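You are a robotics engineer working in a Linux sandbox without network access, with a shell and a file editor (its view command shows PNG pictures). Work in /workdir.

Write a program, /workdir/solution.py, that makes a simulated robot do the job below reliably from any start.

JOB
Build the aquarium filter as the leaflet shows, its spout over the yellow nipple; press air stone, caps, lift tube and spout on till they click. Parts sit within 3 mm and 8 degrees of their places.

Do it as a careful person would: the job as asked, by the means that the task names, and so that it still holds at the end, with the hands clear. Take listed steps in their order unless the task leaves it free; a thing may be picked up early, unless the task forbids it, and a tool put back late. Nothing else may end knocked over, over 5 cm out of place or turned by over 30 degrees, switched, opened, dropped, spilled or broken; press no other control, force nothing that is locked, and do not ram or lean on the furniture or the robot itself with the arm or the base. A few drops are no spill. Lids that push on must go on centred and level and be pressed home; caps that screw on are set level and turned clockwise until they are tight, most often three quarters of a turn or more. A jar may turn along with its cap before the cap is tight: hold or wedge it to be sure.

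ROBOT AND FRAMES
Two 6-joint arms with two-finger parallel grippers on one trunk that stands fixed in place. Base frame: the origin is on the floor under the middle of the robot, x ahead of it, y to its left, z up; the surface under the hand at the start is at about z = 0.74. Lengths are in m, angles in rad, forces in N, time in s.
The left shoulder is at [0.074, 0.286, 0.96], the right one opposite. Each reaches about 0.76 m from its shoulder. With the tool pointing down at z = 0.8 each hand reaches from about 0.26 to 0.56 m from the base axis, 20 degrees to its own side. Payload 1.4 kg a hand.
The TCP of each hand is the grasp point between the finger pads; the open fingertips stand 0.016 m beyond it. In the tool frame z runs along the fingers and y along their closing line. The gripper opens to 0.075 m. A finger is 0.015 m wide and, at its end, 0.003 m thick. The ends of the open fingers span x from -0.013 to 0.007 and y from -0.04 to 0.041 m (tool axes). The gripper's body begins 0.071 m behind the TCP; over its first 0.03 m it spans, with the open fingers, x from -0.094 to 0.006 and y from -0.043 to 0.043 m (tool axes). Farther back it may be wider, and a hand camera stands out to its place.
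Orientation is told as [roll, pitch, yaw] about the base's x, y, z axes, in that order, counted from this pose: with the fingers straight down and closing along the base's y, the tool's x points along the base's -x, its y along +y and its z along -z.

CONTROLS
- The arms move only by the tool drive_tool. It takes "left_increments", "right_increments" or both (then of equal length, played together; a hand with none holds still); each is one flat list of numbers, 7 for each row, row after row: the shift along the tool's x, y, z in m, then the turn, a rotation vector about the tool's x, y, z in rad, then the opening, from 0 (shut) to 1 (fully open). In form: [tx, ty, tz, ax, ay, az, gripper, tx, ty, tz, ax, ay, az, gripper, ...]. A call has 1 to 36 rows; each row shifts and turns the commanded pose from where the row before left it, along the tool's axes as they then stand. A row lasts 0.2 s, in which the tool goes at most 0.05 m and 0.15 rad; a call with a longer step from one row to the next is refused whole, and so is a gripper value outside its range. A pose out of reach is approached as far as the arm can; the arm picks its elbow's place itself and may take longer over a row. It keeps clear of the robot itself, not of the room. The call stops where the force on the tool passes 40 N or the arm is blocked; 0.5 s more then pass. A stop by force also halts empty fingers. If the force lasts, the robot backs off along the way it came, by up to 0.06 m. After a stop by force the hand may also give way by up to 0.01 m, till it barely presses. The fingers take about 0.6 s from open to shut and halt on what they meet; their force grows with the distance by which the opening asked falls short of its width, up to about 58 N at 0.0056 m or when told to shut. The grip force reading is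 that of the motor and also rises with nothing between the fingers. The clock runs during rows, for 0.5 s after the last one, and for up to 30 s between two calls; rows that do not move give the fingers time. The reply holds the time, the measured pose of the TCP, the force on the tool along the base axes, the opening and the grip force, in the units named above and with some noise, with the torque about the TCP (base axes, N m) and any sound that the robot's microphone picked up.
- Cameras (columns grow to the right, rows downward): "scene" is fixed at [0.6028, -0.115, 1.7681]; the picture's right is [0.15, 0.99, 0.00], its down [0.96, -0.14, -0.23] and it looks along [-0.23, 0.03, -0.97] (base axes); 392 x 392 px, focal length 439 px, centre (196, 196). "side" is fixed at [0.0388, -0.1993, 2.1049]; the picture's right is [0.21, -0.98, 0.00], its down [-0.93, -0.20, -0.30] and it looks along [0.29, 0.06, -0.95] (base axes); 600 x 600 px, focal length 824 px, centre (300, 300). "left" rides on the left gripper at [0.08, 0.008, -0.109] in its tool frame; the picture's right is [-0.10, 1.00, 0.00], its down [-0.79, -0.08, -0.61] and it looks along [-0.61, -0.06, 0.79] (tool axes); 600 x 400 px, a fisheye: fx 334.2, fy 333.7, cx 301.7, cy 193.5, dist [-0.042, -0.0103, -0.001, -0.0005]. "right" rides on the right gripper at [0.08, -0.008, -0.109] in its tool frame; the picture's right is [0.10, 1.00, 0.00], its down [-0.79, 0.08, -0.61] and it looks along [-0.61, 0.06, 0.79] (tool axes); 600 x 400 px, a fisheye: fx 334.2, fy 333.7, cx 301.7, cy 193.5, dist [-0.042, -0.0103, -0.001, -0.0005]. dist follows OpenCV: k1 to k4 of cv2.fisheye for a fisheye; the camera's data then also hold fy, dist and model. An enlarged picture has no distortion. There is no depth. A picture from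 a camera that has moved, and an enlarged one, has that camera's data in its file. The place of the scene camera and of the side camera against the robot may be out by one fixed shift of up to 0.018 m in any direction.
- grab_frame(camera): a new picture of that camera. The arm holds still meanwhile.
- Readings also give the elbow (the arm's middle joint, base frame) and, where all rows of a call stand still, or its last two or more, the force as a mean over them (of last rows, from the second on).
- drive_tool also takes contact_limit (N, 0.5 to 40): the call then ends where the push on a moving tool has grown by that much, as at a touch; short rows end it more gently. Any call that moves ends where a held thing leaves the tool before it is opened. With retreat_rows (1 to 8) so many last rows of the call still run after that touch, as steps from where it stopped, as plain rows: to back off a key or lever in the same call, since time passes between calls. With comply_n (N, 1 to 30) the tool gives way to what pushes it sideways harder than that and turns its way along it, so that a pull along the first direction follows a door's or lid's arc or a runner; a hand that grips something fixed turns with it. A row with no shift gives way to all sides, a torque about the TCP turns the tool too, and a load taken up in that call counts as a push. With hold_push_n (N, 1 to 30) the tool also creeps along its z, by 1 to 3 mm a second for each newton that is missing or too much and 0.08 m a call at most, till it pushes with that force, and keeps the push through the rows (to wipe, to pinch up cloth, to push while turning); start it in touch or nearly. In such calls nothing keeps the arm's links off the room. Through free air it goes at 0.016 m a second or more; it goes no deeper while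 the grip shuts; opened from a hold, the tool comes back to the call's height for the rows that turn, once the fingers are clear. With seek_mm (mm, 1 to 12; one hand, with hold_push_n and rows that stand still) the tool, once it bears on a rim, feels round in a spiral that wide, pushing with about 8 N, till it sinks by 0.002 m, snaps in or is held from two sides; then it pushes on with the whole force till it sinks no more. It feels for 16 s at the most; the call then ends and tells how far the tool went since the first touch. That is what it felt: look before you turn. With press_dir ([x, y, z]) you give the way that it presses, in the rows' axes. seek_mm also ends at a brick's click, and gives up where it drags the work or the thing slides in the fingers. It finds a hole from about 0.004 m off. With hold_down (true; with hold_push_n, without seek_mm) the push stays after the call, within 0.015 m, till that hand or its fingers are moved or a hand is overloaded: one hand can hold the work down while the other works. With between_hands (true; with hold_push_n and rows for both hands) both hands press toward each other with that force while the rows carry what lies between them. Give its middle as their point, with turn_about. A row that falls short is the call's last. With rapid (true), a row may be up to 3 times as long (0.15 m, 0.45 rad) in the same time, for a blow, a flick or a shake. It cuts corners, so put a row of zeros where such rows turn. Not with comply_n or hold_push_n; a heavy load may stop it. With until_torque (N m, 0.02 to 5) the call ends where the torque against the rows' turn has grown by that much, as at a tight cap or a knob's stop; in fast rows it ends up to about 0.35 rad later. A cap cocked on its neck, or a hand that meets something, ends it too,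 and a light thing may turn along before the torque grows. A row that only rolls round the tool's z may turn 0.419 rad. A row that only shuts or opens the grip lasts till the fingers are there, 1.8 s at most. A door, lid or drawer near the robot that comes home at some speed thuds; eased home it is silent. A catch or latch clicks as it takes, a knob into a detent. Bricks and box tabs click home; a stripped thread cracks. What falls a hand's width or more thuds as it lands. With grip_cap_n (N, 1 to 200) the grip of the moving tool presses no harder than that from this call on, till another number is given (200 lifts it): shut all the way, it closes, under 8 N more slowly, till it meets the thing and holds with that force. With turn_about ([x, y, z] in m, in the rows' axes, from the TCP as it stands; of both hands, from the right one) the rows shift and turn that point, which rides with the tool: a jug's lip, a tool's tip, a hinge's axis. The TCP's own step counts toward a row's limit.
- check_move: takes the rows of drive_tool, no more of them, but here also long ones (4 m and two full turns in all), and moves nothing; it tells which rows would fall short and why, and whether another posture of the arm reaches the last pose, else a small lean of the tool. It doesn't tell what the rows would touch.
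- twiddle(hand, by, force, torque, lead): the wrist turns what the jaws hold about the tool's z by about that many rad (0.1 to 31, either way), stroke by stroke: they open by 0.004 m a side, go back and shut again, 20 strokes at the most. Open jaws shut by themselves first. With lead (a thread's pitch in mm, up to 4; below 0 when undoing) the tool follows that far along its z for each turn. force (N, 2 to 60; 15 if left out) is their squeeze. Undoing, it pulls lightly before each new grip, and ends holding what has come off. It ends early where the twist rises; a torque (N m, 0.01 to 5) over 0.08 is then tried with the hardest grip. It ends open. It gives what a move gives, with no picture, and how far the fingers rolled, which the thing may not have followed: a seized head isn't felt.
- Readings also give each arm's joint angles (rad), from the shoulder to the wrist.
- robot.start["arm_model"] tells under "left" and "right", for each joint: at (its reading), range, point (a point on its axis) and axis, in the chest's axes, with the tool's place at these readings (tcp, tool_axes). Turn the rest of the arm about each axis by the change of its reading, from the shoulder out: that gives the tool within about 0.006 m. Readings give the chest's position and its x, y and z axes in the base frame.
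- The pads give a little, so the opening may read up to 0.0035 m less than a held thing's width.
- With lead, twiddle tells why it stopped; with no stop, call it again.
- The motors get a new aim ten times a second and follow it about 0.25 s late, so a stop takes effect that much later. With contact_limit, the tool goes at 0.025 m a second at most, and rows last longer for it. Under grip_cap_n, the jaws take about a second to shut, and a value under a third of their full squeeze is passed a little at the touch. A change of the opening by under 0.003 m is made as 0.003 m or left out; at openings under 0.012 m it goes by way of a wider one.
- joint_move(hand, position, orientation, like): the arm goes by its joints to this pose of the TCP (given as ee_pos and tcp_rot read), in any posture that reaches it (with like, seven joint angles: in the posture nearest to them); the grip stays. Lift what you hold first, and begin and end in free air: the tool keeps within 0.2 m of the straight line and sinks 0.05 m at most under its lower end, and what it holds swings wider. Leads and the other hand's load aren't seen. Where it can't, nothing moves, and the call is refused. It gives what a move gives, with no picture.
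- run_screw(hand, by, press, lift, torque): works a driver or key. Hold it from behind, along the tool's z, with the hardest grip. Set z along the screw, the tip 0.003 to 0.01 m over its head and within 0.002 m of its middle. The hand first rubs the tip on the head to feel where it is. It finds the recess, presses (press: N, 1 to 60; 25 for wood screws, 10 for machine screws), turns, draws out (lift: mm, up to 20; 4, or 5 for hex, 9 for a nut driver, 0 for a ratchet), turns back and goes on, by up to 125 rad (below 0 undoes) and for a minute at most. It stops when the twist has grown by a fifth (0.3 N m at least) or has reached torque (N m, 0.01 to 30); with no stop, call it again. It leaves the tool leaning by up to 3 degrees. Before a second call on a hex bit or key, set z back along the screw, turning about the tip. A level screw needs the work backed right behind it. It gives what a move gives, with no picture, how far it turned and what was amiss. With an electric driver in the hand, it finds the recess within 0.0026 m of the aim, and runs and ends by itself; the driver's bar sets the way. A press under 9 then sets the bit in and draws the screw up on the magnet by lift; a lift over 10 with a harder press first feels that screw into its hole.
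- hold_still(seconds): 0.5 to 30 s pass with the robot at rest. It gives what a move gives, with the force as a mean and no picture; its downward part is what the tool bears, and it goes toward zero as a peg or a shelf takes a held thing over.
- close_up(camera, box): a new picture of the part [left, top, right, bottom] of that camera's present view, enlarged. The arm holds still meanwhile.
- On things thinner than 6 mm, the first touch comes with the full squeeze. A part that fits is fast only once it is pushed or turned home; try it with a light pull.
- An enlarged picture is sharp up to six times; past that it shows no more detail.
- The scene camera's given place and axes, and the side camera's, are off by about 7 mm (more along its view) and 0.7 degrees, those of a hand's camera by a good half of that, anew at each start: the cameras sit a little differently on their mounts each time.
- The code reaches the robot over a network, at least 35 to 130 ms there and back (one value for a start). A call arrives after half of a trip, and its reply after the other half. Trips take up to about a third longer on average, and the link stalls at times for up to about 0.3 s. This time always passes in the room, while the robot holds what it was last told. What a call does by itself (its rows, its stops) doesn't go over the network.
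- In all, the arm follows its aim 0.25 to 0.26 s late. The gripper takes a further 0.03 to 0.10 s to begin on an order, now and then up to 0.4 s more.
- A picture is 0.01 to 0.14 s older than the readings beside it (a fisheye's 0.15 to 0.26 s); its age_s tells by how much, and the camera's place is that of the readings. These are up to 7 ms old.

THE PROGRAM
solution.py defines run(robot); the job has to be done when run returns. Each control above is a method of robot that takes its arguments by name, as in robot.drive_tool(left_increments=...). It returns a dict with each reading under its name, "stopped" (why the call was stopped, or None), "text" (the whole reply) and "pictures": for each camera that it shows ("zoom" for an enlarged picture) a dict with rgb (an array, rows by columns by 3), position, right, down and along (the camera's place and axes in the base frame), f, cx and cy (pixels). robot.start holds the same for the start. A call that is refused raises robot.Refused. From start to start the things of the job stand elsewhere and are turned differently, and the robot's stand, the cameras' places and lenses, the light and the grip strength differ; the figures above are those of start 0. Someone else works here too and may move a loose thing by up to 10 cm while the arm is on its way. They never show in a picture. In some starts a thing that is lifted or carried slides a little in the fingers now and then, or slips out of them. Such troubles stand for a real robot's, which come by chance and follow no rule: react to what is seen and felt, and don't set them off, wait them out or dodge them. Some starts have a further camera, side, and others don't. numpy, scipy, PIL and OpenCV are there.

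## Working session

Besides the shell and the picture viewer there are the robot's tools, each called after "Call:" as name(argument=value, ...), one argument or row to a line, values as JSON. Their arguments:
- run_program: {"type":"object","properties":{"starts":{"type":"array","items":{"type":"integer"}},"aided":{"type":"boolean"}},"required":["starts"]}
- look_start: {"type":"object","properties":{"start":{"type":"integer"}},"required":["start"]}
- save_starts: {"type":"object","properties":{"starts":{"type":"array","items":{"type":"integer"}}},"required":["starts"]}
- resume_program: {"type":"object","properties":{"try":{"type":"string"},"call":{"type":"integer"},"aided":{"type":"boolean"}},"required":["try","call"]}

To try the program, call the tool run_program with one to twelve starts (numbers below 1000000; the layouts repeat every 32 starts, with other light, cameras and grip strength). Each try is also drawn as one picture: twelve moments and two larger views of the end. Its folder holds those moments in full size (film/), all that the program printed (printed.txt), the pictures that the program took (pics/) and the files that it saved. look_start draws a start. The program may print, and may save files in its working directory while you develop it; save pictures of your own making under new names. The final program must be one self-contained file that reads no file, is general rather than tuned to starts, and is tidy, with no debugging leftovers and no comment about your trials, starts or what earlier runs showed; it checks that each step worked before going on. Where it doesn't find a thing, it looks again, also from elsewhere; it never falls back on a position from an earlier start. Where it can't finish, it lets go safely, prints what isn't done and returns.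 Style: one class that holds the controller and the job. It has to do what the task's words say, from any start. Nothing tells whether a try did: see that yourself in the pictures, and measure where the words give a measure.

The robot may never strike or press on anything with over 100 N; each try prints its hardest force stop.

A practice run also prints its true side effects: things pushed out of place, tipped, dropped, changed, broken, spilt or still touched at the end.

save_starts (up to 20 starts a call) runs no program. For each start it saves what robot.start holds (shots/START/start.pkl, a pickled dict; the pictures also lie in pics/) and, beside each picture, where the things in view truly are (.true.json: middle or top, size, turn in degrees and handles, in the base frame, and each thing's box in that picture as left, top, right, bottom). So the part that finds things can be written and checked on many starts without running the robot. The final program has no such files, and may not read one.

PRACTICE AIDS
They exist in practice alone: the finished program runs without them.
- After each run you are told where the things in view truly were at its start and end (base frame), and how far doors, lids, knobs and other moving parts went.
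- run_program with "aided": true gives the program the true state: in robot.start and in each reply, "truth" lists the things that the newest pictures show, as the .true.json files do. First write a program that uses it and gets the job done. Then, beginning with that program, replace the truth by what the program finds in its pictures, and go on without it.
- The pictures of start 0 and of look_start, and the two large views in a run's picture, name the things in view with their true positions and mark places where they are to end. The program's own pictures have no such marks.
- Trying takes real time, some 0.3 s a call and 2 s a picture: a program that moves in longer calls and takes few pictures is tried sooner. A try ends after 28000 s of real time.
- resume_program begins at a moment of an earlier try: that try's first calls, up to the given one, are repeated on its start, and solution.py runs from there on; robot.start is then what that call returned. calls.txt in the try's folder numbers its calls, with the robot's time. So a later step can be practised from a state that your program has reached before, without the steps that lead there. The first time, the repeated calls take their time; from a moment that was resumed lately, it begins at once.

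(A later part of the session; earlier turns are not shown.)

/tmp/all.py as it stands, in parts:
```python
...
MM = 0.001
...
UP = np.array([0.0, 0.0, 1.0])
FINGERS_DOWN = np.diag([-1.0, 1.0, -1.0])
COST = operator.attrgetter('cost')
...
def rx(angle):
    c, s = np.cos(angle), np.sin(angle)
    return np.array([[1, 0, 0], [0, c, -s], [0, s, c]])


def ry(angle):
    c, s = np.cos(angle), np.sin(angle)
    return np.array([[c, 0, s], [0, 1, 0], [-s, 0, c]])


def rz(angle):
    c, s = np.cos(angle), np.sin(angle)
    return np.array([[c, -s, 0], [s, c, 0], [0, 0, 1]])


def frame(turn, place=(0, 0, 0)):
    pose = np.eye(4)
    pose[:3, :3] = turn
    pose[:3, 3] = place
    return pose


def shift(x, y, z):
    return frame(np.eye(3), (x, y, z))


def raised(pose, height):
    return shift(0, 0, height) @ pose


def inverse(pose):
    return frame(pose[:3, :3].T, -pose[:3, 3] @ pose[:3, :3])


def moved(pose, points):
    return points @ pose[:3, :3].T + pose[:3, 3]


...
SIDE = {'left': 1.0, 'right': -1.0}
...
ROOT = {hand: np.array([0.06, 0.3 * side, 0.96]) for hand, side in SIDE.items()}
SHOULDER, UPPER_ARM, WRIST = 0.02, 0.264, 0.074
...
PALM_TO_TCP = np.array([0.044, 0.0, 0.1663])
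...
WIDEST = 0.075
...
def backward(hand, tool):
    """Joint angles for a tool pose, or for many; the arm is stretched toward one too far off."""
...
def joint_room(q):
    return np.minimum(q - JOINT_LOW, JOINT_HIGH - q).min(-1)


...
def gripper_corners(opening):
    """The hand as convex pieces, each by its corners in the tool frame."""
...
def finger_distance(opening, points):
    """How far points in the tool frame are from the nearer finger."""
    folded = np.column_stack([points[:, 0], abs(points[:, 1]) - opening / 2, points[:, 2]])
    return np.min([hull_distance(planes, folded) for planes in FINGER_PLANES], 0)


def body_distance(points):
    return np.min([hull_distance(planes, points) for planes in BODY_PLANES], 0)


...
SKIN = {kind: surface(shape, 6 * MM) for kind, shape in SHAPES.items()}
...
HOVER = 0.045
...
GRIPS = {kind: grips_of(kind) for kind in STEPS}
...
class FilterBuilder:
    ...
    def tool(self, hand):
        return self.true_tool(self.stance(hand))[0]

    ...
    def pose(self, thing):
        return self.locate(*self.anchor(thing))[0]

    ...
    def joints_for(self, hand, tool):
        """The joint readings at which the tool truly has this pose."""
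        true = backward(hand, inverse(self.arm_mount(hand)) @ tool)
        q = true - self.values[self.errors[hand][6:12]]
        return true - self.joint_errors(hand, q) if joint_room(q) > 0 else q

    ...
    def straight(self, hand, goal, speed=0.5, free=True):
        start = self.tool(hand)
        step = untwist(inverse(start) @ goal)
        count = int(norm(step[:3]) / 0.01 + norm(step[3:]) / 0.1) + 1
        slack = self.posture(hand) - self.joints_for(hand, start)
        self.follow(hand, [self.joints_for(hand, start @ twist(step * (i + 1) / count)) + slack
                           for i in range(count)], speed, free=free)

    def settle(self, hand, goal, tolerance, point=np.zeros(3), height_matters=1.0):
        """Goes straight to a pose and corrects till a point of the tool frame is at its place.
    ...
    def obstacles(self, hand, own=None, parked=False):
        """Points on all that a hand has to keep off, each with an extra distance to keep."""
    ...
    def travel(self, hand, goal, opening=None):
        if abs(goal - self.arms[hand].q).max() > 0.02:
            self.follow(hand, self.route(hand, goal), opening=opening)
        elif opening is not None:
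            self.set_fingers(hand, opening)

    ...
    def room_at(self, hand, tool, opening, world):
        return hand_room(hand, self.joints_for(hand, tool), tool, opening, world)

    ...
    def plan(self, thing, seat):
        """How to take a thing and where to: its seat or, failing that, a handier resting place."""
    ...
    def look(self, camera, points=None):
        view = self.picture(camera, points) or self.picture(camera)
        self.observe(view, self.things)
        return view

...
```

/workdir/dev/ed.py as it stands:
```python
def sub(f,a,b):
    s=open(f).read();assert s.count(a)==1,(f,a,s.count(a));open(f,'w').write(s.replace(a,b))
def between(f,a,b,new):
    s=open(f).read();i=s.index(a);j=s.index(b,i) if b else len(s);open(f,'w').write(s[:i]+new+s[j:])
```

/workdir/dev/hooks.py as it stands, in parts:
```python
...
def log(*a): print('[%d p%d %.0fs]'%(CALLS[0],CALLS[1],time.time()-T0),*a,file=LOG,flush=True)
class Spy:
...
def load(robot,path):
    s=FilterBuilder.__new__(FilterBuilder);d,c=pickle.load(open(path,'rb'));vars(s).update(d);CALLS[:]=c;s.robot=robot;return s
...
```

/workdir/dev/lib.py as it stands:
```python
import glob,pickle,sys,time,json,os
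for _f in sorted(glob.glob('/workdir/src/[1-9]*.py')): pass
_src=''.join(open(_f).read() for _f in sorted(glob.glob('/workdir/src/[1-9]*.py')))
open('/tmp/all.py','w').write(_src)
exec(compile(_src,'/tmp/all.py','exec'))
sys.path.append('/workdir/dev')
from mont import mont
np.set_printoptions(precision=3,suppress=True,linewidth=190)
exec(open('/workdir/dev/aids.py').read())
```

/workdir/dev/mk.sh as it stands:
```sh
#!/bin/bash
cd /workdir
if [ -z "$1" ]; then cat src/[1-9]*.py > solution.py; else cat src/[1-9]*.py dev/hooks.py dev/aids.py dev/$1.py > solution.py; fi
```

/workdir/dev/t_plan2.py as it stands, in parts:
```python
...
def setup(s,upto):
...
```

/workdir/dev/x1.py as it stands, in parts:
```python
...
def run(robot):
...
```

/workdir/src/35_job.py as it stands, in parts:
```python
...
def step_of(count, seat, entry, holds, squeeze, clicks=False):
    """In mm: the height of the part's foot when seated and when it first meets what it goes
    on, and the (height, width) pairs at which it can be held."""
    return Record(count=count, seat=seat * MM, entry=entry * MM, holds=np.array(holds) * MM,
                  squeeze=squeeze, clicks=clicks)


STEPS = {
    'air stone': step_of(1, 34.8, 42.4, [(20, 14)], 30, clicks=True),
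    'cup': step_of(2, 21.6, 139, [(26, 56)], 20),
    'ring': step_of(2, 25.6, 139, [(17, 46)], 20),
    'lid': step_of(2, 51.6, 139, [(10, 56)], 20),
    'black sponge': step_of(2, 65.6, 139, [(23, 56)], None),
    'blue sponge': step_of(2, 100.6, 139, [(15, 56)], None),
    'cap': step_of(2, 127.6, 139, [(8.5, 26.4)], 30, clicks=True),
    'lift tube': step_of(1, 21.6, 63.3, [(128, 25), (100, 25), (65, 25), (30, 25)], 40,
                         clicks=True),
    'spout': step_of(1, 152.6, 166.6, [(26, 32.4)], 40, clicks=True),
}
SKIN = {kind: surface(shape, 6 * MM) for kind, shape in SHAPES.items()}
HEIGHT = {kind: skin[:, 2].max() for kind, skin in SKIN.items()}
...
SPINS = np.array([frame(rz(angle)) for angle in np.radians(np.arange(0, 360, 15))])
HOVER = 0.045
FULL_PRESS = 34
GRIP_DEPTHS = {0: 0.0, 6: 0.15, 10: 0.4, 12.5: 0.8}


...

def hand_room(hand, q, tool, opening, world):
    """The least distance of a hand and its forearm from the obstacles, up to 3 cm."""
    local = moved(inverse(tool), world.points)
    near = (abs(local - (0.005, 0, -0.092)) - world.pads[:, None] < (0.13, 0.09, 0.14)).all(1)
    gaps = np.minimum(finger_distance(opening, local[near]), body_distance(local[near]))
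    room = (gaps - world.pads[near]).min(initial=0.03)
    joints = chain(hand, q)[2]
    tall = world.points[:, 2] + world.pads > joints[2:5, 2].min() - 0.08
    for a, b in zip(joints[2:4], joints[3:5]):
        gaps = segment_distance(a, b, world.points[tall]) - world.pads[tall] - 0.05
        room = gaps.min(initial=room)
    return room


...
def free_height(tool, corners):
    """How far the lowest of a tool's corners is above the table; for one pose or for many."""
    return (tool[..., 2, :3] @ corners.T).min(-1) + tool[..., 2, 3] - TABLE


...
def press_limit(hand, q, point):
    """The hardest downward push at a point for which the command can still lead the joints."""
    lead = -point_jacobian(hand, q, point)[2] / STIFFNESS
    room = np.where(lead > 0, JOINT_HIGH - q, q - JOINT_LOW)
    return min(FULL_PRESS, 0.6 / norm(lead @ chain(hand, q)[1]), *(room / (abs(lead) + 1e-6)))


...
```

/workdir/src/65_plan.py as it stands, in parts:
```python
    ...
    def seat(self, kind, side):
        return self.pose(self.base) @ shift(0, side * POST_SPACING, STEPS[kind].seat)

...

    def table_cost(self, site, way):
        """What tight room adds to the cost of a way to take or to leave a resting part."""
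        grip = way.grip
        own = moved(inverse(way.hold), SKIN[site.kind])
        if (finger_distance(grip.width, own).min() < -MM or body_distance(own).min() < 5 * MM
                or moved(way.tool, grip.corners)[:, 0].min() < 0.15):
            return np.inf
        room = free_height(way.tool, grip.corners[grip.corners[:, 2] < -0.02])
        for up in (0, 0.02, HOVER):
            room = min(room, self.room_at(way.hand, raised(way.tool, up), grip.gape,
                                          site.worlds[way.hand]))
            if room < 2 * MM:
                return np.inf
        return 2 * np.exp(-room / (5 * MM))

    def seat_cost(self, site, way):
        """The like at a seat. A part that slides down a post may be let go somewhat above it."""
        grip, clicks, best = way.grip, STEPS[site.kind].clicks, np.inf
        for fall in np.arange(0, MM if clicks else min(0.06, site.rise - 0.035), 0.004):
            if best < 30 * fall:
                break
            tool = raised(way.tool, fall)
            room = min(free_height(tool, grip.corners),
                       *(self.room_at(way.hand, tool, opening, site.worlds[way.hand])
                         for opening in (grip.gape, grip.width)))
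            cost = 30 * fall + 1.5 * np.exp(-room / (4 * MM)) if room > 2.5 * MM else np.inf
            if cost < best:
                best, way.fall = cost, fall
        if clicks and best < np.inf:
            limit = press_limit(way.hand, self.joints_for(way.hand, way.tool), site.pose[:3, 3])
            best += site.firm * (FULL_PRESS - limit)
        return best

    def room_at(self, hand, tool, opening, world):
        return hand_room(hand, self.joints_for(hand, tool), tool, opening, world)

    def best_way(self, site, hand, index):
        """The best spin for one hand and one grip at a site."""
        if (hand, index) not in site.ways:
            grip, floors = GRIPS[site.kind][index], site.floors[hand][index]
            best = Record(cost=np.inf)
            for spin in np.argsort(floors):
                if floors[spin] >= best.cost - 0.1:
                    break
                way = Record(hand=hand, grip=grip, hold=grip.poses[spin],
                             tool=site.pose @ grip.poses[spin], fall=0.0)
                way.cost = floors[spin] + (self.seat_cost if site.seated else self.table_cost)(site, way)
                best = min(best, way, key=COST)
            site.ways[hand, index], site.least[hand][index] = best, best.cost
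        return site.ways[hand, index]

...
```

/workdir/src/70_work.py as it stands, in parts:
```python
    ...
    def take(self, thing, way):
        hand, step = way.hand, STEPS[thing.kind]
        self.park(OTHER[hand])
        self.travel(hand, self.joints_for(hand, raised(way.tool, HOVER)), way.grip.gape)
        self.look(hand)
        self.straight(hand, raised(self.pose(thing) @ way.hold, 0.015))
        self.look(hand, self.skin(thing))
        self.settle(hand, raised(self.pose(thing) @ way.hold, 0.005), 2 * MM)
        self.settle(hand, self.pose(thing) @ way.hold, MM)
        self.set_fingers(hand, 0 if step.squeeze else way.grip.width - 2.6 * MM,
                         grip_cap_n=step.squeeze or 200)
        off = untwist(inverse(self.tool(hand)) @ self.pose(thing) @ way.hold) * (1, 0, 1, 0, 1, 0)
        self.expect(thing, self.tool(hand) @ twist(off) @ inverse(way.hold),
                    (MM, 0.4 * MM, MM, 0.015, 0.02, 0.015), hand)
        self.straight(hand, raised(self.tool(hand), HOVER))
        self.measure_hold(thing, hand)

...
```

```bash
cd /workdir && cat > dev/t_plan3.py <<'EOF'
__name__='x'
exec(open('/workdir/dev/t_plan2.py').read())
k=sys.argv[1]
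for s in map(int,sys.argv[2:]):
  for early in (0,1):
    B,th=setup(s,k)
    if early:
        B,_=setup(s,'air stone');th=max([t for t in B.things if t.kind==k],key=lambda t:B.pose(t)[0,3])
    worlds={h:B.obstacles(h,th,parked=True) for h in SIDE};P=B.pose(th);rel=P[:3,3]-B.pose(B.base)[:3,3]
    site=B.site(k,P,worlds);out=[]
    for h in SIDE:
        for i,sp in zip(*np.nonzero(site.floors[h]<np.inf)):
            g=GRIPS[k][i];tool=P@g.poses[sp];own=moved(inverse(g.poses[sp]),SKIN[k])
            if finger_distance(g.width,own).min()<-MM: continue
            out.append((min(B.room_at(h,raised(tool,u),g.gape,worlds[h]) for u in (0,.02,HOVER)),h[0],i//4//30,int(np.degrees(np.arccos(-tool[2,2]))),int(np.degrees(np.arcsin(abs(tool[2,1]))))))
    out.sort(reverse=True)
    print(s,'early' if early else 'late ',rel[:2].round(3),'axis',P[:2,2].round(2),len(out),' '.join('%.0f%s%d(%d,%d)'%(o[0]*1e3,*o[1:]) for o in out[:5]))
EOF
python3 dev/t_plan3.py spout 2 4 6 7 9 10 13 22 26 30 24 28 20 5 8; python3 dev/t_plan3.py 'air stone' 10;  python3 dev/t_plan3.py 'lift tube' 10 18 20 21 22 25
```

```text
2 late  [ 0.107 -0.244] axis [ 0.22 -0.97] 0 
2 early [ 0.107 -0.244] axis [ 0.22 -0.97] 0 
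4 late  [ 0.109 -0.076] axis [-0.33  0.95] 6 -7r6(39,0) -7r6(39,0) -7r6(39,0) -11l5(36,9) -13l5(26,9)
4 early [ 0.109 -0.076] axis [-0.33  0.95] 6 4r6(39,0) 4r6(39,0) 4r6(39,0) 3l5(36,9) 1l5(26,9)
6 late  [ 0.095 -0.039] axis [-0.26 -0.97] 0 
6 early [ 0.095 -0.039] axis [-0.26 -0.97] 0 
7 late  [0.122 0.035] axis [-0.95 -0.31] 1 -17r5(45,9)
7 early [0.122 0.035] axis [-0.95 -0.31] 1 -1r5(45,9)
9 late  [ 0.071 -0.271] axis [-0.14 -0.99] 0 
9 early [ 0.071 -0.271] axis [-0.14 -0.99] 0 
10 late  [ 0.078 -0.053] axis [ 0.92 -0.39] 3 -8r4(36,9) -12r4(26,9) -27r4(45,9)
10 early [ 0.078 -0.053] axis [ 0.92 -0.39] 3 14r4(26,9) 13r4(36,9) -4r4(45,9)
13 late  [ 0.047 -0.132] axis [ 0.63 -0.78] 7 -8l4(45,9) -8r4(45,9) -10r4(36,9) -21r5(17,9) -21r5(17,9)
13 early [ 0.047 -0.132] axis [ 0.63 -0.78] 7 -4r4(36,9) -5r4(45,9) -5l4(45,9) -11r5(17,9) -11r5(17,9)
22 late  [0.09  0.184] axis [-0.84 -0.54] 4 -8l5(36,9) -13l5(45,9) -13l5(26,9) -14l5(17,9)
22 early [0.09  0.184] axis [-0.84 -0.54] 4 6l5(36,9) 0l5(26,9) -5l5(17,9) -5l5(45,9)
26 late  [0.005 0.226] axis [-0.14 -0.99] 0 
26 early [0.005 0.226] axis [-0.14 -0.99] 0 
30 late  [ 0.191 -0.252] axis [ 0.57 -0.82] 0 
30 early [ 0.191 -0.252] axis [ 0.57 -0.82] 0 
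24 late  [0.127 0.059] axis [-1.   -0.03] 10 14l6(20,0) 14l6(20,0) 13l6(20,0) 4l6(35,0) 3l6(35,0)
24 early [0.127 0.059] axis [-1.   -0.03] 10 10l6(20,0) 8l5(36,9) 8l6(20,0) 5l5(26,9) 4l6(20,0)
28 late  [ 0.11  -0.013] axis [-0.6 -0.8] 3 9r5(26,9) 5r5(36,9) 0r5(45,9)
28 early [ 0.11  -0.013] axis [-0.6 -0.8] 3 13r5(36,9) 9r5(26,9) 4r5(45,9)
20 late  [ 0.122 -0.116] axis [-0.31  0.95] 5 8r6(39,0) 8r6(39,0) 5r6(39,0) -4l5(36,9) -11l5(45,9)
20 early [ 0.122 -0.116] axis [-0.31  0.95] 5 19r6(39,0) 19r6(39,0) 17r6(39,0) 10l5(36,9) -1l5(45,9)
5 late  [0.124 0.061] axis [-0.81  0.59] 4 5l5(17,9) -2l5(26,9) -9l5(36,9) -15l5(45,9)
5 early [0.124 0.061] axis [-0.81  0.59] 4 17l5(17,9) 11l5(26,9) 3l5(36,9) -0l5(45,9)
8 late  [0.094 0.096] axis [1.   0.09] 6 5l6(39,0) 5l6(39,0) 4l6(39,0) -1l4(26,9) -3l4(36,9)
8 early [0.094 0.096] axis [1.   0.09] 6 16l4(26,9) 14l4(36,9) 5l6(39,0) 5l6(39,0) 4l4(45,9)
10 late  [0.067 0.044] axis [-0.16  0.99] 4 -3r0(14,0) -5r0(24,0) -7r1(14,0) -13r0(35,0)
10 early [0.067 0.044] axis [-0.16  0.99] 4 -3r0(14,0) -5r0(24,0) -7r1(14,0) -13r0(35,0)
10 late  [0.139 0.155] axis [-0.37 -0.93] 40 6r3(39,14) 5r3(39,14) 4r2(37,0) 4r3(47,0) 4r2(37,0)
10 early [0.139 0.155] axis [-0.37 -0.93] 40 15r2(30,14) 10r2(37,0) 8r2(37,0) 8r2(39,14) 7l3(30,29)
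18 late  [0.074 0.097] axis [ 0.07 -1.  ] 162 12r0(37,0) 12r2(16,0) 12r2(6,0) 12r1(37,0) 12r1(6,0)
18 early [0.074 0.097] axis [ 0.07 -1.  ] 162 14r0(16,0) 14r0(16,0) 14r0(16,0) 14r1(26,0) 14r1(6,0)
20 late  [0.206 0.372] axis [ 0.72 -0.69] 0 
20 early [0.206 0.372] axis [ 0.72 -0.69] 0 
21 late  [0.118 0.022] axis [-0.54 -0.84] 69 13r3(39,14) 13r3(39,14) 7r3(37,0) 7r3(37,0) 7r3(48,14)
21 early [0.118 0.022] axis [-0.54 -0.84] 69 21r3(39,14) 20r3(39,14) 18r3(37,0) 18r3(37,0) 18r3(37,0)
22 late  [ 0.087 -0.055] axis [0.28 0.96] 74 14l1(16,14) 14r1(53,0) 12l2(30,14) 12l1(22,14) 12l3(22,14)
22 early [ 0.087 -0.055] axis [0.28 0.96] 74 19l3(15,14) 19l3(15,14) 19l2(19,14) 19l3(16,14) 19l3(16,14)
25 late  [ 0.122 -0.001] axis [-0.21  0.98] 110 30l0(47,0) 30l0(37,0) 30l0(37,0) 30l0(26,0) 30l0(26,0)
25 early [ 0.122 -0.001] axis [-0.21  0.98] 110 30l0(37,0) 30l0(26,0) 30l0(26,0) 30l0(16,0) 29l0(16,0)
```

```bash
cd /workdir && cat > /tmp/e.py <<'EOF'
exec(open('/workdir/dev/ed.py').read())
f='src/35_job.py'
between(f,"STEPS = {","SKIN = ",'''STEPS = {
    'air stone': step_of(1, 35, 42.4, [(20, 14), (14, 14)], 30, clicks=True),
    'cup': step_of(2, 22, 139, [(26, 56)], 20),
    'ring': step_of(2, 26, 139, [(17, 46)], 20),
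    'lid': step_of(2, 52, 139, [(10, 56)], 20),
    'black sponge': step_of(2, 66, 139, [(23, 56)], None),
    'blue sponge': step_of(2, 101, 139, [(15, 56)], None),
    'cap': step_of(2, 127.6, 139, [(8.5, 26.4)], 30, clicks=True),
    'lift tube': step_of(1, 22.5, 63.5, [(128, 25), (100, 25), (65, 25), (30, 25)], 40,
                         clicks=True),
    'spout': step_of(1, 154, 167.5, [(26, 32.4)], 40, clicks=True),
}
''')
between(f,"GRIP_DEPTHS =","def hand_room",'''GRIP_DEPTHS = {0: 0.0, 6: 0.15, 10: 0.4, 12.5: 0.7, 14.5: 1.1, 16.5: 2.0}


def pinches_of(kind):
    """Where the pads can take a part: a frame whose y is their closing line, a width and a cost."""
    pinches = [(shift(0, 0, height), width, 0.3 * i)
               for i, (height, width) in enumerate(STEPS[kind].holds)]
    square = (np.pi / 2, -np.pi / 2)
    if kind == 'spout':
        middle, width, _ = pinches[0]
        pinches += [(middle @ frame(rz(angle)), width, 0) for angle in (0.5, -0.5, np.pi)]
        for angle in square:
            pinches += [(middle @ frame(rz(angle), (-9.8 * MM, 0, 0)), 52 * MM, 0.3),
                        (middle @ frame(rx(angle), (-27 * MM, 0, 0)), 20.8 * MM, 1.2),
                        (frame(rz(angle), (0, 0, 6 * MM)), width, 1)]
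    if kind in ('air stone', 'spout'):
        pinches += [(frame(rx(angle), HEIGHT[kind] / 2 * UP), HEIGHT[kind], 1) for angle in square]
    return pinches


def grips_of(kind):
    """The ways to hold a part: the tool's poses in the part's frame, the width and a cost.

    A round part may be spun about its axis in any of them; the spout's nozzle fixes the spin.
    """
    grips, spins = [], SPINS[:1] if kind == 'spout' else SPINS
    for pinch, width, cost in pinches_of(kind):
        corners = np.vstack(gripper_corners(min(width + GAPES[0], WIDEST)))
        corners = corners[ConvexHull(corners).vertices]
        for tilt, depth in itertools.product(np.radians(np.arange(0, 360, 6)), GRIP_DEPTHS):
            pose = pinch @ frame(ry(tilt) @ FINGERS_DOWN) @ shift(0, 0, -depth * MM)
            own = moved(inverse(pose), SKIN[kind])
            if finger_distance(width, own).min() > -MM and body_distance(own).min() > 5 * MM:
                grips.append(Record(poses=spins @ pose, width=width, corners=corners,
                                    cost=cost + GRIP_DEPTHS[depth]))
    return grips


''')
sub(f,"FULL_PRESS = 34\n","FULL_PRESS = 34\nGAPES = (18 * MM, 10 * MM)\n")
f='src/65_plan.py'
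between(f,"    def table_cost","    def room_at",'''    def table_cost(self, site, way):
        """What tight room adds to the cost of a way to take or to leave a resting part."""
        corners = way.grip.corners
        if moved(way.tool, corners)[:, 0].min() < 0.15:
            return np.inf
        room = free_height(way.tool, corners[corners[:, 2] < -0.02])
        for up in (0, 0.02, HOVER):
            room = min(room, self.room_at(way.hand, raised(way.tool, up), way.gape,
                                          site.worlds[way.hand]))
            if room < 2 * MM:
                return np.inf
        return 2 * np.exp(-room / (5 * MM))

    def seat_cost(self, site, way):
        """The like at a seat. A part that slides down a post may be let go somewhat above it."""
        grip, clicks, best = way.grip, STEPS[site.kind].clicks, np.inf
        for fall in np.arange(0, MM if clicks else min(0.06, site.rise - 0.035), 0.004):
            if best < 30 * fall:
                break
            tool = raised(way.tool, fall)
            room = min(free_height(tool, grip.corners),
                       *(self.room_at(way.hand, tool, opening, site.worlds[way.hand])
                         for opening in (way.gape, grip.width)))
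            cost = 30 * fall + 1.5 * np.exp(-room / (4 * MM)) if room > 2.5 * MM else np.inf
            if cost < best:
                best, way.fall = cost, fall
        if clicks and best < np.inf:
            limit = press_limit(way.hand, self.joints_for(way.hand, way.tool), site.pose[:3, 3])
            best += site.firm * (FULL_PRESS - limit)
        return best

''')
between(f,"            for spin in np.argsort(floors):","            site.ways[hand, index], site",'''            for spin, gape in itertools.product(np.argsort(floors), GAPES):
                floor = floors[spin] + 50 * (GAPES[0] - gape)
                if floor < best.cost - 0.1:
                    way = Record(hand=hand, grip=grip, hold=grip.poses[spin], fall=0.0,
                                 tool=site.pose @ grip.poses[spin],
                                 gape=min(grip.width + gape, WIDEST))
                    way.cost = floor + (self.seat_cost if site.seated else self.table_cost)(site, way)
                    best = min(best, way, key=COST)
''')
EOF
python3 /tmp/e.py; sed -i 's/way\.grip\.gape/way.gape/g' src/70_work.py; time python3 -c "
exec(open('/workdir/dev/lib.py').read())
print({k:len(g) for k,g in GRIPS.items()})"
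(OMP_NUM_THREADS=1 python3 dev/t_plan.py 1 2 4 6 7 9 10 13 > /tmp/a.txt & OMP_NUM_THREADS=1 python3 dev/t_plan.py 15 20 22 26 27 28 29 30 > /tmp/b.txt; wait; cat /tmp/a.txt /tmp/b.txt)
```

```text
{'air stone': 1440, 'cup': 360, 'ring': 360, 'lid': 360, 'black sponge': 360, 'blue sponge': 360, 'cap': 360, 'lift tube': 926, 'spout': 3454}
Still running in the background as job /tmp/bash_jobs.1000/7a7737ecc302 (pid 3760).
real	0m2.311s
user	0m2.382s
sys	0m0.100s
```

```bash
cat /tmp/a.txt /tmp/b.txt; free -m
```

```text
1 101s air  6.5r(30,0>60) | lift 2.2r(32,0>60) | spou 5.3r(26,10>66)
2 117s air  4.5l(24,0>66) | lift 3.7l(15,0>78) | spou 7.8r(26,0>26) 4.2r(31,10>60)
4 114s air  3.3r(42,0>48) | cap FAIL[[0.0, 0.0], [0.75, -0.22]] | lift 4.5l(2,0>90) | spou FAIL[[-0.33, 0.95], [0.59, -0.04]]
6 71s air  5.0l(24,0>66) | lid FAIL[[0.0, 0.0], [0.76, -0.34]] | lift 3.4l(32,0>60) | spou FAIL[[-0.26, -0.97], [0.63, -0.1]]
7 56s air  3.6r(24,0>66) | lift 2.6l(44,0>48) | spou 9.9l(50,0>50) 4.4r(31,10>60)
9 107s air  3.4r(36,0>54) | lift 3.5l(14,0>78) | spou 7.7r(14,0>14) 4.2r(31,10>60)
10 110s air  5.7l(42,0>48) | lift 5.5r(46,15>48) | spou 8.1r(32,0>32) 3.9r(43,10>48)
13 98s air  3.4r(42,0>48) | cap 3.5r(30,0>30) | lift 3.5l(14,0>78) | spou 7.8r(14,0>14) 4.2r(31,10>60)
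15 58s air  FAIL[[-0.57, 0.82], [0.74, 0.27]] | lift 2.2l(32,0>60) | spou 5.1r(16,0>90)
20 112s air  3.3l(24,0>66) | cap 2.9l(42,0>42) | lift 10.0l(44,30>34) 2.1r(32,0>60) | spou 8.1r(40,0>40) 4.1r(31,10>60)
22 114s air  4.7r(30,0>60) | lift 5.4l(17,15>84) | spou 8.5l(14,0>14) 4.2r(31,10>60)
26 72s air  5.7l(42,0>48) | cap 3.8l(48,0>48) | cap FAIL[[0.0, 0.0], [0.75, -0.23]] | lift 3.7l(2,0>90) | spou 8.5l(44,0>44) 5.0r(22,0>90)
27 101s air  8.0l(36,0>36) 3.8r(24,0>66) | blue FAIL[[0.0, 0.0], [0.76, 0.22]] | lift 5.5r(40,0>40) 2.2l(32,0>60) | spou 5.8r(48,0>48) 1.5r(30,0>30)
28 135s air  7.2r(0,0>0) 3.7r(30,0>60) | lift 2.3l(26,0>66) | spou 4.7r(37,10>54)
29 173s air  7.9l(6,0>6) 4.3r(36,0>54) | lift 6.6r(2,0>2) 2.4r(26,0>66) | spou 7.3r(2,0>2) 3.7r(43,10>48)
30 112s air  4.2r(24,0>66) | lift 2.4l(44,0>48) | spou 8.3r(44,0>44) 4.2r(31,10>60)
               total        used        free      shared  buff/cache   available
Mem:            3984         261        3810          13          72        3722
Swap:              0           0           0
```

```bash
cd /workdir && cat > dev/t_plan4.py <<'EOF'
__name__='x'
exec(open('/workdir/dev/t_plan2.py').read())
def short(hand,tool):
    w=tool[:3,3]-tool[:3,:3]@PALM_TO_TCP-ROOT[hand];yaw=np.arctan2(w[1],w[0]);p=np.arctan2(np.cos(yaw)*tool[0,2]+np.sin(yaw)*tool[1,2],tool[2,2])
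    return np.hypot(np.hypot(*w[:2])-SHOULDER-WRIST*np.sin(p),w[2]-WRIST*np.cos(p))-.5162
for s,k in ((4,'cap'),(6,'lid'),(26,'cap'),(27,'blue sponge'),(14,'cap'),(15,'air stone'),(13,'black sponge')):
    B,th=setup(s,k);P=B.pose(th);h='left' if P[1,3]>0 else 'right';out={}
    for g in GRIPS[k]:
        for T in P@g.poses:
            if free_height(T,g.corners)>1.2*MM and T[2,2]<-.2:
                q=backward(h,T)
                if joint_room(np.r_[q[:2],1,q[3:]])>0:
                    key=(int(np.degrees(np.arcsin(abs(T[2,1])))//10),round(g.cost,2));out[key]=min(out.get(key,(9,)),(short(h,T),np.degrees(np.arccos(-T[2,2])),free_height(T,g.corners)*1e3,q[2]))
    print(s,k,P[:3,3],' | '.join('%s %.0fmm t%.0f h%.1f q%.2f'%(a,o[0]*1e3,*o[1:]) for a,o in sorted(out.items())))
print(pickle.load(open('/workdir/shots/4/start.pkl','rb'))['arm_model']['right'])
import cProfile,pstats
B,th=setup(29,'air stone');cProfile.run("B.plan(th,B.seat('air stone',0))",'/tmp/p');pstats.Stats('/tmp/p').sort_stats('cumtime').print_stats(14)
EOF
python3 dev/t_plan4.py | cut -c1-1200
```

```text
4 cap [ 0.752 -0.221  0.74 ] (0, 0.4) 121mm t18 h1.2 q0.24 | (0, 0.7) 3mm t48 h1.3 q0.24 | (0, 1.1) 1mm t48 h2.7 q0.24 | (0, 2.0) -0mm t48 h4.0 q0.27
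6 lid [ 0.762 -0.345  0.74 ] (0, 0.4) 56mm t36 h1.3 q0.24 | (0, 0.7) 9mm t48 h2.8 q0.24 | (0, 1.1) 8mm t48 h4.2 q0.24 | (0, 2.0) 6mm t48 h5.5 q0.24
26 cap [ 0.754 -0.234  0.74 ] (0, 0.4) 122mm t18 h1.2 q0.24 | (0, 0.7) 4mm t48 h1.3 q0.24 | (0, 1.1) 2mm t48 h2.7 q0.24 | (0, 2.0) 1mm t48 h4.0 q0.24
27 blue sponge [0.756 0.216 0.74 ] (0, 0.15) 12mm t48 h3.5 q0.24 | (0, 0.4) 9mm t48 h6.2 q0.24 | (0, 0.7) 7mm t48 h7.8 q0.24 | (0, 1.1) 6mm t48 h9.2 q0.24 | (0, 2.0) -16mm t54 h1.9 q0.74
14 cap [ 0.777 -0.414  0.74 ] (0, 0.4) 149mm t18 h1.2 q0.24 | (0, 0.7) 32mm t48 h1.3 q0.24 | (0, 1.1) 31mm t48 h2.7 q0.24 | (0, 2.0) 29mm t48 h4.0 q0.24
15 air stone [0.743 0.273 0.747] (0, 0.7) 116mm t18 h1.7 q0.24 | (0, 1.0) 119mm t18 h1.7 q0.24 | (0, 1.1) 59mm t42 h1.5 q0.24 | (0, 1.4) 61mm t42 h1.5 q0.24 | (0, 1.7) 100mm t21 h1.4 q0.24 | (0, 2.0) 45mm t48 h2.5 q0.24 | (0, 2.1) 20mm t45 h1.3 q0.24 | (0, 2.3) 48mm t48 h2.5 q0.24 | (0, 3.0) 1mm t51 h2.2 q0.24 | (1, 2.0) 77mm t19 h1.4 q0.24 | (1, 2.3) 81mm t19 h1.4 q0.24
13 black sponge [0.745 0.291 0.74 ] (0, 0.0) 0mm t48 h7.5 q0.24 | (0, 0.15) -24mm t54 h3.7 q0.85 | (0, 0.4) -27mm t54 h6.1 q0.89 | (0, 0.7) -29mm t54 h7.6 q0.91 | (0, 1.1) -31mm t54 h8.7 q0.93 | (0, 2.0) -32mm t54 h9.9 q0.95
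{'at': [0.51348, 0.21694, 0.0, 1.61862, 1.30306, 1.56137, 0.50841], 'range': [[-2.58309, 3.01942], [-1.53589, 2.05949], [0.0, 0.0], [0.03491, 3.05433], [-1.53589, 1.53589], [0.03491, 3.10669], [-2.05949, 2.05949]], 'point': [[0.06, -0.3, -0.0409], [0.0774, -0.2902, 0.0], [0.0774, -0.2902, 0.0], [0.1269, -0.2622, 0.2578], [0.3466, -0.1383, 0.2516], [0.3812, -0.1189, 0.1777], [0.3467, -0.1379, 0.1423]], 'axis': [[0.0, 0.0, 1.0], [-0.4913, 0.871, 0.0], [0.0, 0.0, 0.0], [-0.4913, 0.871, 0.0], [-0.4913, 0.871, 0.0], [-0.871, -0.4913, -0.0029], [-0.002, 0.0096, -1.0]], 'slides': [False, False, False, False, False, False, False], 'tcp': [0.3024, -0.1369, 0.0114], 'tool_axes': [[-1.0, -0.0051, 0.002], [-0.0051, 0.9999, 0.0096], [-0.002, 0.0096, -1.0]]}
Sun Jan  3 03:13:52 2027    /tmp/p

         4931307 function calls in 32.415 seconds

   Ordered by: cumulative time
   List reduced from 158 to 14 due to restriction <14>

   ncalls  tottime  percall  cumtime  percall filename:lineno(function)
        1    0.000    0.000   32.415   32.415 {built-in method builtins.exec}
        1    0.002    0.002   32.415   32.415 <string>:1(<module>)
        1    0.006    0.006   32.413   32.413 /tmp/all.py:1356(plan)
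       62    0.023    0.000   30.969    0.499 /tmp/all.py:1341(best_move)
     1150    0.131    0.000   30.882    0.027 /tmp/all.py:1325(best_way)
    11888    0.027    0.000   30.433    0.003 /tmp/all.py:1322(room_at)
     4803    0.067    0.000   27.545    0.006 /tmp/all.py:1304(seat_cost)
    14409    0.019    0.000   27.343    0.002 /tmp/all.py:1312(<genexpr>)
    11888    5.090    0.000   26.944    0.002 /tmp/all.py:510(hand_room)
   294989   13.190    0.000   13.190    0.000 {method 'reduce' of 'numpy.ufunc' objects}
    83216    2.620    0.000   11.911    0.000 /tmp/all.py:236(hull_distance)
    83280    0.046    0.000    9.291    0.000 {method 'max' of 'numpy.ndarray' objects}
    11888    0.038    0.000    7.134    0.001 /tmp/all.py:260(body_distance)
```

```bash
cd /workdir && grep CHECKPOINT runs/012_start0/log.txt | head -20; cat > dev/x2.py <<'EOF'
def run(robot):
    robot=Spy(robot);B=load(robot,'/workdir/runs/012_start0/ck_air0.pkl');h='left';arm=B.arms[h]
    P=gripper_corners(.03);C=np.vstack(P)
    for x,tilt in ((.69,62),(.68,54),(.62,42),(.48,0)):
        T=frame(rz(-.08)@ry(-np.radians(tilt))@FINGERS_DOWN,(x,.265,.8));T=raised(T,-free_height(T,C))
        B.travel(h,B.joints_for(h,raised(T,.03)),.03);B.look(h);B.settle(h,raised(T,.006),1.5*MM)
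        for z in np.arange(4,-32,-2.5):
            B.straight(h,raised(T,z*MM),.3,False);A=B.tool(h);lo=free_height(A,C)
            log(tilt,z,'tilt %.1f'%np.degrees(np.arccos(-A[2,2])),'tip %.1f cam %.1f bracket %.1f optic %.1f'%(free_height(A,P[0])*1e3,free_height(A,P[-1])*1e3,free_height(A,P[-2])*1e3,free_height(A,np.array([[.08,.008,-.109]]))*1e3),arm.force)
            if lo-z*MM>.011: break
        B.straight(h,raised(T,.04))
EOF
dev/mk.sh x2
```

```text
[57 p37 85s] CHECKPOINT air0
[120 p53 196s] CHECKPOINT cup1
[154 p60 257s] CHECKPOINT cup-1
[186 p67 323s] CHECKPOINT ring1
[228 p74 396s] CHECKPOINT ring-1
[261 p81 459s] CHECKPOINT lid1
[288 p88 512s] CHECKPOINT lid-1
[323 p95 582s] CHECKPOINT blac1
[353 p102 666s] CHECKPOINT blac-1
[375 p109 732s] CHECKPOINT blue1
[396 p116 794s] CHECKPOINT blue-1
[430 p123 1069s] CHECKPOINT cap1
[479 p134 1201s] CHECKPOINT cap-1
[537 p145 1352s] CHECKPOINT lift0
[592 p156 1585s] CHECKPOINT spou0
```

Call:
resume_program(
  try="012_start0",
  call=57,
  aided=true,
)

```text
start 0: the program ran to its end; ended at 166 s after 63 calls; force stops 0; side effects: none; picture: runs/016_start0/film.png
truly, at the start (base frame, m): green media cup middle [0.549, 0.071, 0.758], turned -92.0 degrees; ceramic filter ring middle [0.341, 0.164, 0.752], turned 55.0 degrees; green cup lid middle [0.599, 0.232, 0.747], turned -97.0 degrees; coarse black sponge middle [0.383, -0.101, 0.757], turned -92.0 degrees; fine blue sponge middle [0.465, 0.075, 0.752], turned -55.0 degrees; green media cup middle [0.36, -0.417, 0.758], turned -64.0 degrees; ceramic filter ring middle [0.593, -0.179, 0.752], turned -88.0 degrees; green cup lid middle [0.27, 0.076, 0.747], turned -74.0 degrees; coarse black sponge middle [0.315,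 -0.214, 0.757], turned 158.0 degrees; fine blue sponge middle [0.333, -0.306, 0.752], turned -83.0 degrees; black end cap middle [0.36, 0.028, 0.748], turned -26.0 degrees; black end cap middle [0.584, -0.241, 0.748], turned -56.0 degrees; blue air stone middle [0.405, -0.324, 0.747], turned 0.0 degrees; clear lift tube middle [0.49, -0.309, 0.755], turned -75.0 degrees; green outlet spout middle [0.575, -0.345, 0.755], turned 158.0 degrees; weighted filter base middle [0.48, -0.11, 0.81], turned -90.0 degrees
truly, at the end (base frame, m): green media cup middle [0.549, 0.071, 0.758], turned -92.0 degrees; ceramic filter ring middle [0.341, 0.164, 0.752], turned 55.0 degrees; green cup lid middle [0.597, 0.231, 0.747], turned -97.0 degrees; coarse black sponge middle [0.383, -0.101, 0.757], turned -92.0 degrees; fine blue sponge middle [0.465, 0.075, 0.752], turned -55.0 degrees; green media cup middle [0.36, -0.417, 0.758], turned -64.0 degrees; ceramic filter ring middle [0.593, -0.179, 0.752], turned -88.0 degrees; green cup lid middle [0.27, 0.076, 0.747], turned -74.0 degrees; coarse black sponge middle [0.315, -0.214, 0.757], turned 158.0 degrees; fine blue sponge middle [0.333, -0.306, 0.752], turned -83.0 degrees; black end cap middle [0.36, 0.028, 0.748], turned -26.0 degrees; black end cap middle [0.584, -0.241, 0.748], turned -56.0 degrees; blue air stone middle [0.405, -0.324, 0.747], turned 0.0 degrees; clear lift tube middle [0.49, -0.309, 0.755], turned -75.0 degrees; green outlet spout middle [0.575, -0.345, 0.755], turned 158.0 degrees; marigold seed box middle [0.45, 0.405, 0.749], turned -86.0 degrees
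```

```bash
cd /workdir && cut -c1-150 runs/016_start0/log.txt
```

```text
[59 p38 45s] look left [ 0.2 -0.2  0.5] 
[63 p38 48s]   settle tol 1.5 miss 1.6 in 4
[64 p38 49s] 62 4.0 tilt 62.0 tip 34.9 cam 5.6 bracket 34.2 optic 28.8 [-4.4 -0.5  1.7]
[65 p38 50s] 62 1.5 tilt 62.0 tip 31.0 cam 1.8 bracket 30.3 optic 24.9 [-4.8 -0.5  1.2]
[66 p38 50s] 62 -1.0 tilt 62.0 tip 29.1 cam -0.3 bracket 28.3 optic 22.9 [-2.3 -0.7  0.5]
[67 p38 51s] 62 -3.5 tilt 62.3 tip 28.1 cam -1.9 bracket 26.6 optic 21.3 [ 0.6 -0.3  0.5]
[68 p38 52s] 62 -6.0 tilt 62.1 tip 23.4 cam -6.2 bracket 22.4 optic 17.0 [-3.2 -0.1  1.3]
[69 p38 52s] 62 -8.5 tilt 62.0 tip 22.0 cam -7.4 bracket 21.1 optic 15.8 [-6.8  0.3  2.2]
[70 p38 53s] 62 -11.0 tilt 62.7 tip 23.1 cam -8.0 bracket 20.5 optic 15.2 [-5.8 -1.   2.5]
[71 p38 54s] 62 -13.5 tilt 62.6 tip 22.6 cam -8.4 bracket 20.2 optic 14.8 [-5.8  0.2  5.5]
[72 p38 55s] 62 -16.0 tilt 62.6 tip 22.6 cam -8.3 bracket 20.3 optic 14.9 [-6.6  0.7  4.8]
[73 p38 56s] 62 -18.5 tilt 62.6 tip 22.1 cam -8.7 bracket 19.9 optic 14.5 [-6.2  0.5  7.1]
[74 p38 57s] 62 -21.0 tilt 62.3 tip 21.3 cam -8.8 bracket 19.7 optic 14.3 [-6.5  0.   8.5]
[77 p39 60s] look left [-0.4 -0.8 -1.2] 
[78 p39 61s]   settle tol 1.5 miss 1.2 in 1
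[79 p39 62s] 54 4.0 tilt 54.5 tip 14.5 cam 5.0 bracket 32.8 optic 27.2 [-4.2 -0.6  1.9]
[80 p39 62s] 54 1.5 tilt 54.0 tip 10.0 cam 1.8 bracket 29.6 optic 24.0 [-4.1  0.5  1.2]
[81 p39 63s] 54 -1.0 tilt 54.5 tip 9.8 cam 0.3 bracket 28.1 optic 22.5 [-2.1  0.5  2. ]
[82 p39 64s] 54 -3.5 tilt 54.3 tip 7.1 cam -1.8 bracket 26.0 optic 20.4 [-3.8 -0.3  2.6]
[83 p39 65s] 54 -6.0 tilt 54.1 tip 3.0 cam -5.3 bracket 22.5 optic 16.9 [-4.9  0.3  2.1]
[84 p39 65s] 54 -8.5 tilt 54.1 tip 1.1 cam -7.2 bracket 20.6 optic 15.0 [-6.   1.5  1.6]
[85 p39 66s] 54 -11.0 tilt 54.6 tip 0.8 cam -9.1 bracket 18.8 optic 13.2 [-5.1  0.6  1.9]
[86 p39 67s] 54 -13.5 tilt 54.6 tip 0.5 cam -9.3 bracket 18.5 optic 13.0 [-6.5  0.5  3.2]
[87 p39 68s] 54 -16.0 tilt 55.4 tip 0.6 cam -11.2 bracket 16.7 optic 11.2 [-5.3  0.8  3.1]
[88 p39 69s] 54 -18.5 tilt 55.2 tip 0.4 cam -11.1 bracket 16.8 optic 11.2 [-6.6  0.3  5.1]
[89 p39 70s] 54 -21.0 tilt 55.3 tip 0.4 cam -11.2 bracket 16.7 optic 11.1 [-4.3  0.4  4.9]
[90 p39 71s] 54 -23.5 tilt 55.3 tip 0.0 cam -11.7 bracket 16.2 optic 10.6 [-8.3  0.6  6.5]
[93 p40 74s] look left [-0.7  0.6 -0.2] 
[100 p40 82s]   settle tol 1.5 miss 2.6 in 7
[101 p40 83s] 42 4.0 tilt 42.7 tip 7.6 cam 29.6 bracket 55.2 optic 49.6 [0.3 0.3 2. ]
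[102 p40 84s] 42 1.5 tilt 42.6 tip 6.8 cam 29.0 bracket 54.7 optic 49.0 [-2.3 -0.9  2.2]
[103 p40 85s] 42 -1.0 tilt 43.4 tip 4.3 cam 24.5 bracket 50.3 optic 44.7 [-2.9  0.5  2.2]
[104 p40 87s] 42 -3.5 tilt 43.2 tip 3.9 cam 24.4 bracket 50.2 optic 44.6 [-1.5 -0.3  2.7]
[105 p40 88s] 42 -6.0 tilt 43.6 tip 3.5 cam 23.1 bracket 49.0 optic 43.3 [ 2.1 -0.8  2.8]
[106 p40 90s] 42 -8.5 tilt 43.8 tip 3.0 cam 22.0 bracket 48.0 optic 42.3 [-2.1 -0.2  3.2]
[109 p41 94s] look left [1.2 1.4 0.4] 
[112 p41 96s]   settle tol 1.5 miss 1.1 in 3
[113 p41 97s] 0 4.0 tilt 0.2 tip 3.2 cam 121.8 bracket 131.9 optic 127.9 [ 3.7 -0.4  0.2]
[114 p41 98s] 0 1.5 tilt 0.2 tip 1.9 cam 120.5 bracket 130.6 optic 126.6 [-5.5 -0.8  0.8]
[115 p41 99s] 0 -1.0 tilt 0.5 tip 1.3 cam 119.4 bracket 129.7 optic 125.6 [ 4.4 -0.6  3.3]
[116 p41 99s] 0 -3.5 tilt 0.5 tip 1.0 cam 119.1 bracket 129.4 optic 125.3 [ 3.5 -0.1  5.3]
[117 p41 101s] 0 -6.0 tilt 0.5 tip 0.9 cam 119.0 bracket 129.3 optic 125.2 [ 2.7 -0.5  4.3]
[118 p41 102s] 0 -8.5 tilt 0.6 tip 0.7 cam 118.7 bracket 129.0 optic 124.9 [ 4.8 -0.3  8.1]
[119 p41 103s] 0 -11.0 tilt 0.5 tip 0.7 cam 118.9 bracket 129.1 optic 125.1 [1.3 0.1 7.4]
```

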